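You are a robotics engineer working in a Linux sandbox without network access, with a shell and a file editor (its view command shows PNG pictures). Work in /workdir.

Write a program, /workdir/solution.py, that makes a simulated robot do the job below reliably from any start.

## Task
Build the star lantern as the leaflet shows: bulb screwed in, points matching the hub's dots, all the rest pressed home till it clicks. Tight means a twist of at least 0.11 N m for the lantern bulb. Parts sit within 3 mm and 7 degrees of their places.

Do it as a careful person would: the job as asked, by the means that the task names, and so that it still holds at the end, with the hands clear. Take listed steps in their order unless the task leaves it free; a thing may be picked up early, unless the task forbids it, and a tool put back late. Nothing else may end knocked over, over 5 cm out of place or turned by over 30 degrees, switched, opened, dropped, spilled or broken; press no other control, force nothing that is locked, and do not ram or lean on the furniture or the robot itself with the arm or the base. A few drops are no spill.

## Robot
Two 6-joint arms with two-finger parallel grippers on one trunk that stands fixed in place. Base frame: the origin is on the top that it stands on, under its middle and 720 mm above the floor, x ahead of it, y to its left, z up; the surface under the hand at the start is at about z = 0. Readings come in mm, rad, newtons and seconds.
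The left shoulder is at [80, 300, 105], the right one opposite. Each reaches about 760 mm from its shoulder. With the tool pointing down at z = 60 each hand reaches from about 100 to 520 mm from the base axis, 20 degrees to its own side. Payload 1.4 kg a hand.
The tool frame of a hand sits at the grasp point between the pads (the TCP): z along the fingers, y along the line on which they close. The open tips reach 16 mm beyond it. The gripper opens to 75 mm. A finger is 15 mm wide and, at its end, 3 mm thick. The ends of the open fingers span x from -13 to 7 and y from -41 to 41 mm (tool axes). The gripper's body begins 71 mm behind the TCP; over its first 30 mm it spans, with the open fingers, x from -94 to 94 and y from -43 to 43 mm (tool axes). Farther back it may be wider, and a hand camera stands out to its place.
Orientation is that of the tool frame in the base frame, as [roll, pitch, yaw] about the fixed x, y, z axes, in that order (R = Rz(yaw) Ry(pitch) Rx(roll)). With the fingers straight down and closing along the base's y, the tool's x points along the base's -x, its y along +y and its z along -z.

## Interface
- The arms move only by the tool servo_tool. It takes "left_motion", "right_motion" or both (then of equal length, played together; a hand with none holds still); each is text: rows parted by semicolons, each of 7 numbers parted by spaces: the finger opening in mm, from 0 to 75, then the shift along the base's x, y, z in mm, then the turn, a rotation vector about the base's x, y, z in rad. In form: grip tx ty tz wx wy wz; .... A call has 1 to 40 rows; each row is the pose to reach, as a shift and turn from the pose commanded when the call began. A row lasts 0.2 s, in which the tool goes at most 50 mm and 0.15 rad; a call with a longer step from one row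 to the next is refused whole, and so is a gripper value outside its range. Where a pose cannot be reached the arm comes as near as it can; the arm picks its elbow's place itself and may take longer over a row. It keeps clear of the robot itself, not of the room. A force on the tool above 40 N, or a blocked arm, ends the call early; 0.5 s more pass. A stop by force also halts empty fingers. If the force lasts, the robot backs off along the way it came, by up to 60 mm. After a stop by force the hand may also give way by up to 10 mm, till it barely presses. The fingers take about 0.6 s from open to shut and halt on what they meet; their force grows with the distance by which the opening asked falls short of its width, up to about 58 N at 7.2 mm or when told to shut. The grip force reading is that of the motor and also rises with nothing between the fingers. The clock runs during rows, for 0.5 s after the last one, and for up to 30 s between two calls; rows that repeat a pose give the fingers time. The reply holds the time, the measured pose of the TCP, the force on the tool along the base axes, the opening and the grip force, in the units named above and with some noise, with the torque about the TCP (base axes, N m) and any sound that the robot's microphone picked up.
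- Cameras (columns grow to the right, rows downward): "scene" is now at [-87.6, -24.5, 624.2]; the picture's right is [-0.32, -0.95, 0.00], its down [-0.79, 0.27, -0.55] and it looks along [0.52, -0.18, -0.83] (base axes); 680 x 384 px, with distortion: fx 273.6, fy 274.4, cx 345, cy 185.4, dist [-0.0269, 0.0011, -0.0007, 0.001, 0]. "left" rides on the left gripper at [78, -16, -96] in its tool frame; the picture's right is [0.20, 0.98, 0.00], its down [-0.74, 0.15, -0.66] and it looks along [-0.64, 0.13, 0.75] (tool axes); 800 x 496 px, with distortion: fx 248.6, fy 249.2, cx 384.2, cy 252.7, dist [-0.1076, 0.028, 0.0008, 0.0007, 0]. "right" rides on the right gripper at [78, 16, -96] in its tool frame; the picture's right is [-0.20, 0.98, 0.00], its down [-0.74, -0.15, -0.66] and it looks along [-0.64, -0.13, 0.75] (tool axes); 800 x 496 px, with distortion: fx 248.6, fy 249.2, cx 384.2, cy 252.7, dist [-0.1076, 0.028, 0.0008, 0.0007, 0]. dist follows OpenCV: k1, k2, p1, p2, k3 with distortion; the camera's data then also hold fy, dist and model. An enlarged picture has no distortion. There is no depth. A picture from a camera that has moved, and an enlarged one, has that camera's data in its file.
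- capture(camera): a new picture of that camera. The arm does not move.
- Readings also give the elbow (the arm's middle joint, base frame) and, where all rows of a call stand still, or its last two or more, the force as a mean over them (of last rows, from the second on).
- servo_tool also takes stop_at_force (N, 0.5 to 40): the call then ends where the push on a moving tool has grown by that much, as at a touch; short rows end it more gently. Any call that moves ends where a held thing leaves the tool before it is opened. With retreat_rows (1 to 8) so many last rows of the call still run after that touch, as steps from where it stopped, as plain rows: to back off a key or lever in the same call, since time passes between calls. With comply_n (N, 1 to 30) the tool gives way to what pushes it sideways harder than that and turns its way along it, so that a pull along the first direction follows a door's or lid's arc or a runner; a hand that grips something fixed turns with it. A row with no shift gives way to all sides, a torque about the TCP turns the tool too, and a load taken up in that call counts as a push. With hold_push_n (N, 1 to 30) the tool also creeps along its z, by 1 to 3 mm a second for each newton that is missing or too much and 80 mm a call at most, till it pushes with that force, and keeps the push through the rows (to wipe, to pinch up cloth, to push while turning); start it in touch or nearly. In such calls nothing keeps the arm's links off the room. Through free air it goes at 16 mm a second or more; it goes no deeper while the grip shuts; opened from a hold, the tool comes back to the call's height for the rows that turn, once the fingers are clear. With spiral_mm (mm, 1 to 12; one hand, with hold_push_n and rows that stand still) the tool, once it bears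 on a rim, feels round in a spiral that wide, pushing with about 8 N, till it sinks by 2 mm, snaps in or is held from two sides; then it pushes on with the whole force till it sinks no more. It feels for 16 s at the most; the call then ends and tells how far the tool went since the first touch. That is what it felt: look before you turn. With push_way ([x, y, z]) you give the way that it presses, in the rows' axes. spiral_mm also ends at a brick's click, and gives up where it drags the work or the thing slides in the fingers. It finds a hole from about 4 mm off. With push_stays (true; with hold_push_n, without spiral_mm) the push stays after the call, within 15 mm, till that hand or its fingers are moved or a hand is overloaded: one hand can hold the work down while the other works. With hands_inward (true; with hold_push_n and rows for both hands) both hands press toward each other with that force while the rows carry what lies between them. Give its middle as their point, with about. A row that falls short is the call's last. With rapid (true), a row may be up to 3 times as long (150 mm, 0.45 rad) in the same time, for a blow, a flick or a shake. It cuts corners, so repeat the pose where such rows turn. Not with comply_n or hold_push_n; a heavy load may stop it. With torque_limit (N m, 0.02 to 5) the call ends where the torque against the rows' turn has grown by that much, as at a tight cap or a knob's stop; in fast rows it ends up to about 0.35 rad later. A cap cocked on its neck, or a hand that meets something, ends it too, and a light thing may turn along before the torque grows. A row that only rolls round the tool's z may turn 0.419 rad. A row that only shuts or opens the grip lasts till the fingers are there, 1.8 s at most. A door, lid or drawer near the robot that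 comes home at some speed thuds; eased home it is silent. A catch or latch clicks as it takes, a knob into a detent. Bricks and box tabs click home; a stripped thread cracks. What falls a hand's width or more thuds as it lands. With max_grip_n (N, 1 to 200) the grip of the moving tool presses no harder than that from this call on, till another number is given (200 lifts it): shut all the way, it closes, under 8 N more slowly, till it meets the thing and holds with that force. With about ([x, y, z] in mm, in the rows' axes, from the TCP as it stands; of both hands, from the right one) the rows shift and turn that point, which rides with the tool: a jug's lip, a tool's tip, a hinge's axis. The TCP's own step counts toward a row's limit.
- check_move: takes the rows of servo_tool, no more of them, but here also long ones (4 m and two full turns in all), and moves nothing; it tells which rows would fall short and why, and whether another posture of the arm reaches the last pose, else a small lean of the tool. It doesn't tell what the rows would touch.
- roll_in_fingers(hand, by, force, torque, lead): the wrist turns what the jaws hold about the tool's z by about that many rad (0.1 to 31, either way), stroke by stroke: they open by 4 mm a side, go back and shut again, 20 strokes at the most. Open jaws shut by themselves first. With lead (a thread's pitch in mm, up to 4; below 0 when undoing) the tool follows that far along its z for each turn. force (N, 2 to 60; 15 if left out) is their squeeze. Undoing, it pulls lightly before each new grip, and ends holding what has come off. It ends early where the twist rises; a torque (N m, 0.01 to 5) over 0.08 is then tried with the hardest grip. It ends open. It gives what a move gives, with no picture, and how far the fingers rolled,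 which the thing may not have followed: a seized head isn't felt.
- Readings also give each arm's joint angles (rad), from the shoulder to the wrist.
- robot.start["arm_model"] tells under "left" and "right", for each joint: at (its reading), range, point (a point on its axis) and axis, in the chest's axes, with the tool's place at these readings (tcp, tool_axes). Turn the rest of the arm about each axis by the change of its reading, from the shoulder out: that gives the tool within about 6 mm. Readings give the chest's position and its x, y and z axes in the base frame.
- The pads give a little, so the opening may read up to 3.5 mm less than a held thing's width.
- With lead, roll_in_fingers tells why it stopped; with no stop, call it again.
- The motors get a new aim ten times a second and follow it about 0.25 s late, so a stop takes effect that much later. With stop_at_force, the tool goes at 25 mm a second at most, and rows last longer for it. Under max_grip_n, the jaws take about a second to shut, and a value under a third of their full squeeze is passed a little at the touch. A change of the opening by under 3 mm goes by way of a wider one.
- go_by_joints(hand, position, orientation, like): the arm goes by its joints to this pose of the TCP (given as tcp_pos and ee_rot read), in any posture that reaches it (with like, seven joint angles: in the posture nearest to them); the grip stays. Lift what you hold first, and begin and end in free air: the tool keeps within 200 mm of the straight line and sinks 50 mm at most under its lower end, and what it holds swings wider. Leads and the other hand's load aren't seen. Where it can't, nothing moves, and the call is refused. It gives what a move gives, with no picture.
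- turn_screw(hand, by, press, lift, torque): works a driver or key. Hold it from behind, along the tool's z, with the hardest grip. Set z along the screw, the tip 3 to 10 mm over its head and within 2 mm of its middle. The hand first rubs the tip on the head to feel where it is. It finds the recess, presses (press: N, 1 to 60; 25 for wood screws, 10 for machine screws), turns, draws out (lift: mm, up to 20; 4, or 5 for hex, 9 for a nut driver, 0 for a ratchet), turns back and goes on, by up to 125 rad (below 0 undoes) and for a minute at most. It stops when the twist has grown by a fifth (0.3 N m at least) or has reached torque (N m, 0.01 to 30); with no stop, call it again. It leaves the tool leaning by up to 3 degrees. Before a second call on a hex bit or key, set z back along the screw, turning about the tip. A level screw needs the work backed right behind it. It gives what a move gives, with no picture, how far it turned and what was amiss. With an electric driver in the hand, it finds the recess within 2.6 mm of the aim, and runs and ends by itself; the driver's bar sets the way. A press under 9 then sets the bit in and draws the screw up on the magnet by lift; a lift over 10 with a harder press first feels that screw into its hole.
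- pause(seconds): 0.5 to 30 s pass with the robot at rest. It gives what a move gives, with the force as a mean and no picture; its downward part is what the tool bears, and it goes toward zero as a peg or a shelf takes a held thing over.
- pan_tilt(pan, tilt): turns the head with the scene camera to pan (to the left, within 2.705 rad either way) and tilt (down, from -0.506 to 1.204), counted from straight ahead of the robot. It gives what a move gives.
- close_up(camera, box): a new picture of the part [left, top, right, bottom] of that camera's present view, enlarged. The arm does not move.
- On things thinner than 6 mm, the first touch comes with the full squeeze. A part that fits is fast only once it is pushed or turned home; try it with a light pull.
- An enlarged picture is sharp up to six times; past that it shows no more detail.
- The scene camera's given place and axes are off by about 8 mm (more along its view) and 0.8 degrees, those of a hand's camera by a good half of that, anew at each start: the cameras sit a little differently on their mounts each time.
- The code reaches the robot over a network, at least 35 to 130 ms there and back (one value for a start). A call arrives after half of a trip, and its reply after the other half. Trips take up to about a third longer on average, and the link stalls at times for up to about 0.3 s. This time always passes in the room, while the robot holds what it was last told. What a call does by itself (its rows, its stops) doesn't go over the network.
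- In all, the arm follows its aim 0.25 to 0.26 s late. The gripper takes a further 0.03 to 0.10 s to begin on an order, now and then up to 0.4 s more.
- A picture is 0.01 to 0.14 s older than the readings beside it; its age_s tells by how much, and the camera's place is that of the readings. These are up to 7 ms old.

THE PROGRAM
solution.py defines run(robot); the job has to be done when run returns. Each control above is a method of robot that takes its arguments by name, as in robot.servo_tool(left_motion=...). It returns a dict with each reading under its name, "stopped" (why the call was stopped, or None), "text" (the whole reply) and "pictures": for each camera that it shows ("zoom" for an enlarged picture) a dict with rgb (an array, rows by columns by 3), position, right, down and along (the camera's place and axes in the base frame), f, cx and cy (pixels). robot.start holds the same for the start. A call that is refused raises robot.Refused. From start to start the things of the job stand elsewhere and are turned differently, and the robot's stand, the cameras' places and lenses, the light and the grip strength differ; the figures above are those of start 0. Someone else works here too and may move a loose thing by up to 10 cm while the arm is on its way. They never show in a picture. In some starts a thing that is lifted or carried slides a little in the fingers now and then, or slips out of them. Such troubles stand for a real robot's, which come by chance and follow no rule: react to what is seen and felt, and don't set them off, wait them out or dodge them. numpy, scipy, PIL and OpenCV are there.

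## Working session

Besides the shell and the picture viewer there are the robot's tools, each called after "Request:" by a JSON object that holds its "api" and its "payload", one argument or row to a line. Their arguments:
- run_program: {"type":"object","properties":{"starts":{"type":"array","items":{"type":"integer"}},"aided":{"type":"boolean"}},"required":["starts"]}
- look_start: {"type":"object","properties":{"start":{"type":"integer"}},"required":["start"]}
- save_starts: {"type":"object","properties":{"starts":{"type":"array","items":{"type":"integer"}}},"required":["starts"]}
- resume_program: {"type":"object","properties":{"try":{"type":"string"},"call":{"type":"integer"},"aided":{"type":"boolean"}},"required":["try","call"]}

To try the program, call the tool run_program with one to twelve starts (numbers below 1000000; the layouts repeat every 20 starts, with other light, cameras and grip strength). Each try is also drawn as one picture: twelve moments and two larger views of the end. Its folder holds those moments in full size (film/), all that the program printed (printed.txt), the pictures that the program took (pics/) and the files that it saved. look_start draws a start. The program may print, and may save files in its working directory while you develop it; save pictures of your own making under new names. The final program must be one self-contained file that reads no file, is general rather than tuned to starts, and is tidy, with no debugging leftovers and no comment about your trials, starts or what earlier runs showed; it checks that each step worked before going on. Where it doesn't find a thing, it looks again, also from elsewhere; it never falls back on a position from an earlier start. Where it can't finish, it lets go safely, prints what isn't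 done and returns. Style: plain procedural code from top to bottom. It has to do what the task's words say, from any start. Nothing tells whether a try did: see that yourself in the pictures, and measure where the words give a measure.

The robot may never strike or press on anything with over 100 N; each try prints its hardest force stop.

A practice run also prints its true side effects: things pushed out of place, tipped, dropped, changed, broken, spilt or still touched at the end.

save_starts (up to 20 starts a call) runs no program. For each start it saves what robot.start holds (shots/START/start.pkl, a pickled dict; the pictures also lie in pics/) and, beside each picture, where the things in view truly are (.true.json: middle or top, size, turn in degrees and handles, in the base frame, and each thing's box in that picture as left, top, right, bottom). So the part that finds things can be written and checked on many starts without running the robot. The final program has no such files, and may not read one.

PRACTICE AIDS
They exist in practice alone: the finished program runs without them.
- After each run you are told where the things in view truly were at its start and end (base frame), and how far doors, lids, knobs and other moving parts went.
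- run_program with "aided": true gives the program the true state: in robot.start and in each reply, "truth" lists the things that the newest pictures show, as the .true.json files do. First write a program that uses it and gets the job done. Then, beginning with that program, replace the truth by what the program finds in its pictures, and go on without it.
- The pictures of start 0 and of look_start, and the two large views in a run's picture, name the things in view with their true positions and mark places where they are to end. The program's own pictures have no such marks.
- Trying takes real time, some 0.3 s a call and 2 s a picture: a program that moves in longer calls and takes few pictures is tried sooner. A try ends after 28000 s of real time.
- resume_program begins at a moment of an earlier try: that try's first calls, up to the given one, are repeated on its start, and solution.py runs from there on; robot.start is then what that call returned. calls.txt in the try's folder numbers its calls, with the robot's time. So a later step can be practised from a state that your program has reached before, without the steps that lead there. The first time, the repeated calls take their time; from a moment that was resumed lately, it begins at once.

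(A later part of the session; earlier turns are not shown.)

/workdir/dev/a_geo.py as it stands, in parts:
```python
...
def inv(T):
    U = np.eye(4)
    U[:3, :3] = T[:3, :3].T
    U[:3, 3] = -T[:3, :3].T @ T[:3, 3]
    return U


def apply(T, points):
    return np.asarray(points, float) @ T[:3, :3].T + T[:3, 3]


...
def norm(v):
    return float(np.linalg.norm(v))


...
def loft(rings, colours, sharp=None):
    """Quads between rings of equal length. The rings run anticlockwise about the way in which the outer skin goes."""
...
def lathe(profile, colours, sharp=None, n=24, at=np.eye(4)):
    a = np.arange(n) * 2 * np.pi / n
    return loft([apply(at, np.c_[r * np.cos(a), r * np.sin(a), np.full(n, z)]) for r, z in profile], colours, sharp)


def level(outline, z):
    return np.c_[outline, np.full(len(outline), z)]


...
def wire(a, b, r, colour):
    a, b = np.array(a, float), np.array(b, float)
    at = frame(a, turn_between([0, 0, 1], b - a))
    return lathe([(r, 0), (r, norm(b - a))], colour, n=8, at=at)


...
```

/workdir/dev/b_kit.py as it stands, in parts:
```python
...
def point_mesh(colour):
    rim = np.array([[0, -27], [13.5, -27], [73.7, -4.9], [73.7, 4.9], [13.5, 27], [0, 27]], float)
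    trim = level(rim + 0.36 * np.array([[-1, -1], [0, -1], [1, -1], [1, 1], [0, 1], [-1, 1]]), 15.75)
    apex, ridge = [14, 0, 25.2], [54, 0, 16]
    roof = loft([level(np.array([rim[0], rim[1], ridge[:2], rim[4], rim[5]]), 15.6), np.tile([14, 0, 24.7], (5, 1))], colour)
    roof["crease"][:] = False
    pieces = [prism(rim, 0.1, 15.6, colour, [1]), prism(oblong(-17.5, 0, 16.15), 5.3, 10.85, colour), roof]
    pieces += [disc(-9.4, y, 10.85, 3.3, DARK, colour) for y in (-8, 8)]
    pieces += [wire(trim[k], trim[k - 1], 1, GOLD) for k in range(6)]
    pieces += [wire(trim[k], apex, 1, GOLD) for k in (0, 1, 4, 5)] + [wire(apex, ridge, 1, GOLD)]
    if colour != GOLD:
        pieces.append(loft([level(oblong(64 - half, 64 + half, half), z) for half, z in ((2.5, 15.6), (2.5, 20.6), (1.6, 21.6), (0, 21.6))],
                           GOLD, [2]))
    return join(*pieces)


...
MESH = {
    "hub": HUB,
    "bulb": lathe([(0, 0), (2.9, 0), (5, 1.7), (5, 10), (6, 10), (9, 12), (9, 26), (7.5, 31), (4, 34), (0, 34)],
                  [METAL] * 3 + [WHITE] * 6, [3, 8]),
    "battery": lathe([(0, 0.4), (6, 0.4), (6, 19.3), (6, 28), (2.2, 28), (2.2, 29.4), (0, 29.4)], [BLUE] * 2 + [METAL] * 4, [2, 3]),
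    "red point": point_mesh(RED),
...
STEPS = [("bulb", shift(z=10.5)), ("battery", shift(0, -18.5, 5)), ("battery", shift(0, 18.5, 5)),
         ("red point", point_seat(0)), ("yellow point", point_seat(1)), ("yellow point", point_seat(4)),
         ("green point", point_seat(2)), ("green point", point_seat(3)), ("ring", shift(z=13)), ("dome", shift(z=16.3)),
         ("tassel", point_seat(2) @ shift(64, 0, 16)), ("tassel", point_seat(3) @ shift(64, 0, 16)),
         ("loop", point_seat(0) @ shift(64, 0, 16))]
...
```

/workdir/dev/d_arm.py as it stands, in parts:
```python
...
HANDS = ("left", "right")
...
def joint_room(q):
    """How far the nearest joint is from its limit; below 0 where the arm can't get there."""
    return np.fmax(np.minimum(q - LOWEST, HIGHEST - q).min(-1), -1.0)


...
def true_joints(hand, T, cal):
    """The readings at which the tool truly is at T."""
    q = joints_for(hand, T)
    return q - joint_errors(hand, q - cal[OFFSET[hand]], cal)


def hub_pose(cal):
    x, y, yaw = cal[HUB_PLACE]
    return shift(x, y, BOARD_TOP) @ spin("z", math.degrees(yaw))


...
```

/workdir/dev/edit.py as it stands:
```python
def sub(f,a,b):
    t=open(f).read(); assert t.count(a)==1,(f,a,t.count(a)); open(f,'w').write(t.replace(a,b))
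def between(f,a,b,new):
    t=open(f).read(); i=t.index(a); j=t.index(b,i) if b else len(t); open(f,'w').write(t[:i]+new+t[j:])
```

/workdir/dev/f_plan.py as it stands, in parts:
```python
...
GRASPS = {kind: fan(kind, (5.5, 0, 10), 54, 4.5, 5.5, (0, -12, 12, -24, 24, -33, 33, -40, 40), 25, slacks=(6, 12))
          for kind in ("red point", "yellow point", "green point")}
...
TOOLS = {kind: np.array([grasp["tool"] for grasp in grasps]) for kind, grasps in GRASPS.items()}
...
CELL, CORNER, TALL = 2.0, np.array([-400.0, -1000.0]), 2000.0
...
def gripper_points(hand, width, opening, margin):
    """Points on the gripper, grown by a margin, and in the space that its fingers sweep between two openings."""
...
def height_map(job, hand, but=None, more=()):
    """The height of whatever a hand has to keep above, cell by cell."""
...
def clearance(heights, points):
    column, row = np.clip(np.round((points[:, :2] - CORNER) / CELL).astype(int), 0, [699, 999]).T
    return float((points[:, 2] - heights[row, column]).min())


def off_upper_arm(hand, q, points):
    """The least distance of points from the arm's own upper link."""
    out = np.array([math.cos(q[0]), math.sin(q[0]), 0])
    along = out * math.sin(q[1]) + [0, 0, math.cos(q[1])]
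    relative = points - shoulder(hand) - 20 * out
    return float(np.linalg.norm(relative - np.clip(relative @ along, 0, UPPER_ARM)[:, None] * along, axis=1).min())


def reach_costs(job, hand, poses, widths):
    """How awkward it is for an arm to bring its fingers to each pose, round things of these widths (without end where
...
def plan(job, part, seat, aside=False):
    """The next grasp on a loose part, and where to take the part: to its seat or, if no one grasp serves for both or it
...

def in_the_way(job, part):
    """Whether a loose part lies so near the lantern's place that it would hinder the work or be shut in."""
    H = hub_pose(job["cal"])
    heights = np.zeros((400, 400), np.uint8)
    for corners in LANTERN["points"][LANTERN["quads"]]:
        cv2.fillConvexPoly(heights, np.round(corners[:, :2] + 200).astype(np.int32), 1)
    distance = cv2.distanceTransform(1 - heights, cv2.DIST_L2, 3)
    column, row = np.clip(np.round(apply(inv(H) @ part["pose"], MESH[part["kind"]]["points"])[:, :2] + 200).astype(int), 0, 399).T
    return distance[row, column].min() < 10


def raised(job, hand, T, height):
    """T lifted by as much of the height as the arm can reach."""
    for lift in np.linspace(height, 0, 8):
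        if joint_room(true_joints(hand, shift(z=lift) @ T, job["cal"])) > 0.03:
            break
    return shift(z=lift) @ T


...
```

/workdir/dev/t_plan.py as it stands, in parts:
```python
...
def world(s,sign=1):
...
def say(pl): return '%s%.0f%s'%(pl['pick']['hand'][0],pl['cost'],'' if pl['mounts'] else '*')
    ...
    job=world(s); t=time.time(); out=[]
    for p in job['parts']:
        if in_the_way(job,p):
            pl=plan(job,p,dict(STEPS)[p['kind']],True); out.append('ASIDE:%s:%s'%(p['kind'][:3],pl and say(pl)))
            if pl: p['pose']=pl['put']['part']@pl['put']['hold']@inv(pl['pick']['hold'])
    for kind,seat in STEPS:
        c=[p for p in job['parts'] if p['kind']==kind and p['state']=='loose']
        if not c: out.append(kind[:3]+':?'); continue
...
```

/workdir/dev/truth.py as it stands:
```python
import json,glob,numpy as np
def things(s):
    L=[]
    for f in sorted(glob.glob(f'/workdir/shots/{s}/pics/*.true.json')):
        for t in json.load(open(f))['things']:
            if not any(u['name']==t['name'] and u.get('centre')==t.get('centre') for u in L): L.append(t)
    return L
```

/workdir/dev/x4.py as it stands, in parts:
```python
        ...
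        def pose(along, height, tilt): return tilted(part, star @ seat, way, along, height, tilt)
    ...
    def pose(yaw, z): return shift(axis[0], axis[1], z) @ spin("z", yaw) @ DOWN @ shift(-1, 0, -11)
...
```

```bash
cd /workdir/dev; cat > t_seat.py <<'E'
from t_plan import *
np.set_printoptions(suppress=True,precision=2,linewidth=200)
s=int(sys.argv[1]); k=int(sys.argv[2]); job=world(s)
job['parts']=[dict(kind=kind,pose=seat,state='mounted') for kind,seat in STEPS[:k]]
kind,seat=STEPS[k]; pose=hub_pose(job['cal'])@seat
for hand in HANDS:
    h=height_map(job,hand); G=GRASPS[kind]
    costs,goals=reach_costs(job,hand,pose@TOOLS[kind],np.array([g['width'] for g in G]))
    for g,c,T in zip(G,costs,goals):
        if g['final'] and not g['lean']:
            q=true_joints(hand,T,job['cal'])
            if joint_room(q)<-.3: continue
            P=apply(T,gripper_points(hand,g['width'],g['width']+6,1))
            col,row=np.clip(np.round((P[:,:2]-CORNER)/CELL).astype(int),0,[699,999]).T; i=(P[:,2]-h[row,col]).argmin()
            print(hand,g['key'],'%.1f'%c,q,'clear %.0f'%clearance(h,P),apply(inv(T),P[i]),'upper %.0f'%off_upper_arm(hand,q,P))
E
python3 t_seat.py 19 11
```

```text
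left (13.7, 90, -45) 3.0 [-1.42  0.74  1.28  0.39  1.9   0.35] clear -1969 [ 96. -43. -80.] upper 263
left (13.7, 90, -36) 2.6 [-1.4   0.89  0.94  0.73  1.83  0.38] clear -1948 [ 96. -43. -80.] upper 245
right (13.7, 0, 12) inf [-0.23 -0.96  2.71  1.25  1.41  2.29] clear -65 [-78.96 -24.33 -58.  ] upper 10
right (13.7, 0, 24) inf [-0.74 -1.04  2.8   1.29  1.16  1.79] clear -85 [-78.96 -16.09 -58.  ] upper 4
right (13.7, 0, 36) 5.2 [-1.28 -0.83  2.88  1.33  0.98  1.17] clear -107 [-96. -45. -69.] upper 6
right (13.7, 180, -36) inf [-0.11 -1.06  2.73  0.98  1.17 -0.63] clear -97 [ 96.  16. -80.] upper 18
right (13.7, 180, -24) 3.3 [ 0.13 -0.83  2.64  0.96  1.38 -0.46] clear -71 [ 96.  16. -80.] upper 8
right (13.7, 180, -12) 0.8 [ 0.26 -0.57  2.54  0.98  1.5  -0.36] clear -47 [ 96.  16. -80.] upper 7
right (13.7, 180, 0) 0.0 [ 0.34 -0.33  2.43  1.04  1.57 -0.29] clear -26 [ 96.  43. -80.] upper 7
right (13.7, 180, 12) 0.8 [ 0.39 -0.1   2.31  1.14  1.62 -0.23] clear 2 [ -6.   -13.05  16.  ] upper 24
right (13.7, 180, 24) 3.0 [ 0.42  0.12  2.19  1.24  1.65 -0.19] clear -17 [-96.    -6.43 -69.  ] upper 38
right (13.7, 180, 36) 5.1 [ 0.44  0.33  2.08  1.35  1.68 -0.15] clear -34 [-82.5   -6.43 -69.  ] upper 48
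right (13.7, 90, -45) inf [ 0.99 -0.38  2.55  1.31  2.29  2.07] clear -5 [ 1.   13.05 16.  ] upper 61
right (13.7, 90, -36) 3.6 [ 0.79 -0.52  2.56  1.22  2.19  1.78] clear -5 [ 1.   13.05 16.  ] upper 60
right (13.7, 90, -27) 2.0 [ 0.57 -0.59  2.55  1.15  2.04  1.5 ] clear -5 [ 1.   13.05 16.  ] upper 60
right (13.7, 270, -27) inf [-0.01 -0.33  2.43  1.34  1.2  -2.27] clear -5 [  1.   -13.05  16.  ] upper 72
right (13.7, 90, -18) 1.2 [ 0.34 -0.59  2.53  1.11  1.87  1.27] clear -5 [ 1.   13.05 16.  ] upper 61
right (13.7, 270, -18) inf [ 0.16 -0.46  2.47  1.27  1.29 -2.06] clear -5 [  1.   -13.05  16.  ] upper 67
right (13.7, 90, -9) 0.6 [ 0.14 -0.53  2.51  1.09  1.71  1.08] clear -6 [ 1.   13.05 16.  ] upper 64
right (13.7, 270, -9) 1.7 [ 0.36 -0.55  2.52  1.21  1.42 -1.84] clear -6 [  1.   -13.05  16.  ] upper 63
right (13.7, 90, 0) 0.0 [-0.02 -0.42  2.47  1.09  1.57  0.92] clear -6 [ 1.   13.05 16.  ] upper 70
right (13.7, 270, 0) 0.4 [ 0.59 -0.58  2.55  1.17  1.57 -1.61] clear -6 [  1.   -13.05  16.  ] upper 60
right (13.7, 90, 9) 0.6 [-0.15 -0.29  2.43  1.11  1.46  0.78] clear -6 [ 1.   13.05 16.  ] upper 76
right (13.7, 270, 9) 0.8 [ 0.81 -0.55  2.57  1.14  1.73 -1.39] clear -6 [  1.   -13.05  16.  ] upper 60
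right (13.7, 90, 18) 1.4 [-0.25 -0.14  2.38  1.14  1.37  0.67] clear -5 [ 1.   13.05 16.  ] upper 84
right (13.7, 270, 18) 1.3 [ 1.   -0.46  2.59  1.13  1.86 -1.18] clear -5 [  1.   -13.05  16.  ] upper 61
right (13.7, 90, 27) 2.6 [-0.32  0.02  2.33  1.19  1.3   0.57] clear -5 [ 1.   13.05 16.  ] upper 92
right (13.7, 270, 27) 1.9 [ 1.16 -0.32  2.59  1.12  1.97 -0.99] clear -5 [  1.   -13.05  16.  ] upper 63
right (13.7, 90, 36) 3.8 [-0.37  0.18  2.27  1.24  1.25  0.48] clear -5 [ 1.   13.05 16.  ] upper 94
right (13.7, 270, 36) 2.6 [ 1.27 -0.15  2.58  1.12  2.06 -0.82] clear -5 [  1.   -13.05  16.  ] upper 65
right (13.7, 90, 45) 5.1 [-0.41  0.34  2.21  1.3   1.2   0.39] clear -5 [ 1.   13.05 16.  ] upper 86
right (13.7, 270, 45) 3.3 [ 1.36  0.04  2.56  1.13  2.13 -0.67] clear -5 [  1.   -13.05  16.  ] upper 65
```

```bash
cd /workdir/dev; python3 - <<'E'
from edit import *
sub('a_geo.py','return lathe([(r, 0), (r, norm(b - a))], colour, n=8, at=at)','return lathe([(r, z) for z in np.linspace(0, norm(b - a), 2 + int(abs(b[2] - a[2]) / 3))], colour, [], 8, at)')
sub('b_kit.py','roof = loft([level(np.array([rim[0], rim[1], ridge[:2], rim[4], rim[5]]), 15.6), np.tile([14, 0, 24.7], (5, 1))], colour)','roof = loft(np.linspace(level(np.array([rim[0], rim[1], ridge[:2], rim[4], rim[5]]), 15.6), np.tile([14, 0, 24.7], (5, 1)), 5), colour)')
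between('f_plan.py','def in_the_way','def raised','''def in_the_way(job, part, kind, seat):
    """Whether a loose part lies so near a seat that it would hinder the work there or be shut in."""
    footprint = np.ones((500, 500), np.uint8)
    for corners in apply(seat, MESH[kind]["points"])[MESH[kind]["quads"]]:
        cv2.fillConvexPoly(footprint, np.round(corners[:, :2] + 250).astype(np.int32), 0)
    points = apply(inv(hub_pose(job["cal"])) @ part["pose"], MESH[part["kind"]]["points"])
    column, row = np.clip(np.round(points[:, :2] + 250).astype(int), 0, 499).T
    return cv2.distanceTransform(footprint, cv2.DIST_L2, 3)[row, column].min() < 10


''')
t=open('t_plan.py').read()
i=t.index("    for p in job['parts']:\n        if in_the"); j=t.index("    for kind,seat in STEPS:")
t=t[:i]+t[j:]
t=t.replace("""        c=[p for p""","""        for p in job['parts']:
            if p['state']=='loose' and in_the_way(job,p,kind,seat):
                pl=plan(job,p,dict(STEPS)[p['kind']],True); out.append('ASIDE:%s:%s'%(p['kind'][:3],pl and say(pl)))
                if pl: p['pose']=pl['put']['part']@pl['put']['hold']@inv(pl['pick']['hold'])
        c=[p for p""")
open('t_plan.py','w').write(t)
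E
export OMP_NUM_THREADS=1; timeout 560 python3 t_plan.py $(seq 0 9) $(seq 20 29) > /tmp/p1.txt & timeout 560 python3 t_plan.py $(seq 10 19) $(seq 30 39) > /tmp/p2.txt; wait; cat /tmp/p1.txt /tmp/p2.txt | sort -n | cut -d' ' -f1,4-
```

```text
0 -100.] bul:r2 bat:r3 bat:r0 red:l19* yel:r3 yel:l11* gre:l3 gre:l11* rin:r0 dom:r1 tas:r1(180,0) tas:r21*(0,168) loo:r2 11s
1 -200.] bul:r0 bat:r3 bat:r6 red:r8* yel:r7 ASIDE:rin:r8* yel:r9 gre:r2 ASIDE:tas:r21* gre:l11* rin:r0 dom:r4 tas:r14(270,-36) tas:r25*(180,-180) loo:r2 17s
2 bul:l0 bat:l0 bat:l3 red:l10 yel:l3 yel:l6 gre:l2 gre:l2 rin:l3 dom:r4 tas:l11(180,0) tas:r15(180,-24) loo:l5 9s
3 -200.] bul:r0 bat:r0 bat:? red:r7 yel:r2 yel:r3 gre:r2 gre:l11* rin:r0 dom:r1 tas:r12(180,-12) tas:r19*(270,-45) loo:r2 9s
4 bul:r0 bat:r5 bat:r0 red:l14* yel:l3 ASIDE:rin:r8* yel:r7 gre:l2 gre:l4 rin:r0 dom:r1 tas:r2(180,-12) tas:r5(90,0) loo:r5 2s
5 -200.] bul:r0 bat:r0 bat:r0 red:l13* yel:r2 yel:r3 ASIDE:tas:r17* gre:r3 gre:l11* rin:r0 dom:r2 tas:r0(180,0) tas:r6(270,9) loo:r2 7s
6 -200.] bul:r4 bat:r0 bat:r0 ASIDE:tas:r24* red:r13* ASIDE:gre:r10* yel:r2 yel:l21* gre:r2 gre:l11* rin:r0 dom:r1 tas:r0(180,0) tas:r10(90,27) loo:r2 9s
7 -100.] bul:r1 bat:r3 bat:r0 red:l11* yel:l5 yel:l12* gre:r2 gre:r3 rin:r0 dom:r2 tas:r10(270,-27) tas:r8(90,27) loo:r2 2s
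8 -200.] bul:r0 bat:r0 bat:? red:r2 yel:r2 yel:l10* gre:r7 gre:l12* rin:r0 dom:r0 tas:r1(180,0) tas:r10(90,27) loo:r0 6s
9 -200.] bul:r2 bat:r0 bat:r0 red:l8* yel:r4 ASIDE:rin:r8* yel:r3 gre:r4 gre:l11* rin:r0 dom:r2 tas:r0(180,0) tas:r5(180,0) loo:r2 3s
10 -100.] bul:r0 bat:r5 bat:r0 red:l7 yel:l4 ASIDE:dom:r8* yel:l11* ASIDE:gre:l10* gre:r2 ASIDE:rin:r8* gre:l6 rin:r0 dom:r0 tas:r2(180,0) tas:r13(270,-27) loo:r1 3s
11 -100.] bul:r0 bat:r3 bat:r2 red:l11* yel:l3 yel:l10* gre:l3 gre:r5 rin:r0 dom:r1 ASIDE:tas:l22* tas:l1(180,-12) tas:r33*(0,-156) loo:r2 11s
12 -200.] bul:r2 bat:r0 bat:r0 red:r0 ASIDE:yel:r13* yel:r2 yel:r6 gre:r2 gre:l11* rin:r1 dom:r1 tas:r18*(90,45) tas:r26*(180,-180) loo:r2 14s
13 -100.] bul:r1 bat:r3 bat:? red:l11* yel:l3 yel:r3 gre:l3 gre:l11* rin:r0 dom:r2 tas:r4(180,-12) tas:r9(90,27) loo:r2 2s
14 bul:l4 bat:r5 bat:r10* red:l1 yel:l2 yel:l10* gre:l3 gre:l7 rin:l1 dom:r4 tas:l4(180,-12) tas:r13(90,45) loo:l5 9s
15 -100.] bul:r0 bat:r3 bat:l5 red:l11* yel:l3 yel:r3 gre:l3 gre:l17* rin:r0 dom:r2 tas:r0(180,0) tas:r4(180,-24) loo:r2 2s
16 -100.] bul:r0 bat:r3 bat:r23* red:l14* ASIDE:yel:l13* yel:r3 yel:r6 gre:l4 gre:r5 rin:r0 dom:r1 tas:r3(180,-12) tas:r5(180,-24) loo:r2 4s
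17 -200.] bul:r0 bat:r0 bat:r0 red:l12* yel:r3 yel:l10* gre:r2 ASIDE:rin:r8* gre:r3 rin:r0 dom:r4 tas:r1(0,0) tas:r15(180,-24) loo:r2 10s
18 -250.] bul:r0 bat:r0 bat:r0 red:r2 yel:r2 yel:r2 gre:r2 ASIDE:tas:r19* gre:l11* rin:r0 dom:r2 tas:r0(180,0) tas:r1(180,0) loo:r1 6s
19 -200.] bul:r0 bat:r0 bat:r0 red:r7 yel:l4 yel:r4 gre:r2 gre:l12* rin:r0 dom:r2 tas:r1(0,0) tas:r5(270,0) loo:r0 3s
20 -100.] bul:r2 bat:r3 bat:r0 red:l19* yel:r3 yel:l11* gre:l3 gre:l11* rin:r0 dom:r1 tas:r1(180,0) tas:r20*(0,168) loo:r2 11s
21 -200.] bul:r0 bat:r2 bat:r3 red:r5 yel:r7 ASIDE:rin:r8* yel:r10 gre:r2 gre:l12* rin:r0 dom:r4 tas:l12(90,-36) tas:r18(270,36) loo:r2 10s
22 bul:l0 bat:l0 bat:l2 red:l12 yel:l3 yel:l6 gre:l2 gre:l2 rin:l3 dom:r4 tas:l11(180,0) tas:r14(180,-24) loo:l5 9s
23 -200.] bul:r0 bat:r0 bat:? red:r7 yel:r2 yel:r3 gre:r2 gre:l11* rin:r0 dom:r1 tas:r11(180,-12) tas:r18*(90,-45) loo:r2 9s
24 bul:r0 bat:r5 bat:r1 red:l15* yel:l3 ASIDE:rin:r8* yel:r7 gre:l2 gre:l5 rin:r0 dom:r1 tas:r1(180,0) tas:r1(180,0) loo:r5 2s
25 -200.] bul:r0 bat:r0 bat:r0 red:l13* yel:r2 yel:r3 ASIDE:tas:r17* gre:r3 gre:l11* rin:r0 dom:r2 tas:r0(180,0) tas:r6(270,9) loo:r2 7s
26 -200.] bul:r4 bat:r0 bat:r0 ASIDE:tas:r24* red:r13* ASIDE:gre:r10* yel:r2 yel:l25* gre:r2 gre:l11* rin:r0 dom:r1 tas:r0(180,0) tas:r10(90,27) loo:r2 8s
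27 -100.] bul:r1 bat:r4 bat:r1 red:l11* yel:l5 yel:l12* gre:r2 gre:r3 rin:r0 dom:r2 tas:r18*(90,-45) tas:r24*(180,-12) loo:r2 13s
28 -200.] bul:r0 bat:r0 bat:? red:r2 yel:r2 yel:l10* gre:r6 gre:l12* rin:r0 dom:r0 tas:r1(180,0) tas:r10(90,27) loo:r0 6s
29 -200.] bul:r2 bat:r0 bat:r0 red:l8* yel:r5 ASIDE:rin:r8* yel:r3 gre:r3 gre:l11* rin:r0 dom:r2 tas:r0(180,0) tas:r5(180,0) loo:r2 3s
30 -100.] bul:r0 bat:r5 bat:r0 red:l7 yel:l4 ASIDE:dom:r8* yel:l11* ASIDE:gre:l10* gre:r2 ASIDE:rin:r8* gre:l6 rin:r0 dom:r0 tas:r2(0,12) tas:r16(270,36) loo:r1 11s
31 -100.] bul:r0 bat:r3 bat:r1 red:l10* yel:l3 yel:l10* gre:l3 gre:r5 rin:r0 dom:r0 ASIDE:tas:l20* tas:r0(180,0) tas:r33*(0,-156) loo:r2 11s
32 -200.] bul:r2 bat:r0 bat:r0 red:r1 ASIDE:yel:r13* yel:r2 yel:r6 gre:r2 gre:l11* rin:r1 dom:r1 tas:r18*(90,45) tas:r26*(180,-180) loo:r2 13s
33 -100.] bul:r1 bat:r3 bat:? red:l12* yel:l3 yel:r3 gre:l3 gre:l11* rin:r0 dom:r2 tas:r4(180,-12) tas:r9(90,27) loo:r2 2s
34 bul:l4 bat:r5 bat:r10* red:l1 yel:l2 yel:l10* gre:l3 gre:l7 rin:l1 dom:r4 tas:l11(180,-12) tas:l19*(270,45) loo:l5 9s
35 -100.] bul:r0 bat:r2 bat:l5 red:l11* yel:l3 yel:r3 gre:l3 gre:l17* rin:r0 dom:r2 tas:r0(180,0) tas:r2(180,0) loo:r2 2s
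36 -100.] bul:r0 bat:r3 bat:r23* red:l14* ASIDE:yel:l13* yel:r3 yel:r6 gre:l4 gre:r5 rin:r0 dom:r1 tas:r1(180,0) tas:r4(180,-24) loo:r2 4s
37 -200.] bul:r1 bat:r0 bat:r1 red:l12* yel:r3 yel:l10* gre:r2 ASIDE:rin:r8* gre:r3 rin:r0 dom:r4 tas:r1(0,0) tas:r8(270,18) loo:r2 3s
38 -250.] bul:r0 bat:r0 bat:r0 red:r2 yel:r2 yel:r2 gre:r2 ASIDE:tas:r31* gre:l11* rin:r0 dom:r2 tas:r1(0,0) tas:r10(90,-27) loo:r0 6s
39 -200.] bul:r0 bat:r0 bat:r0 red:r7 yel:l4 yel:r4 gre:r2 gre:l12* rin:r0 dom:r2 tas:r1(0,0) tas:r5(270,0) loo:r0 3s
```

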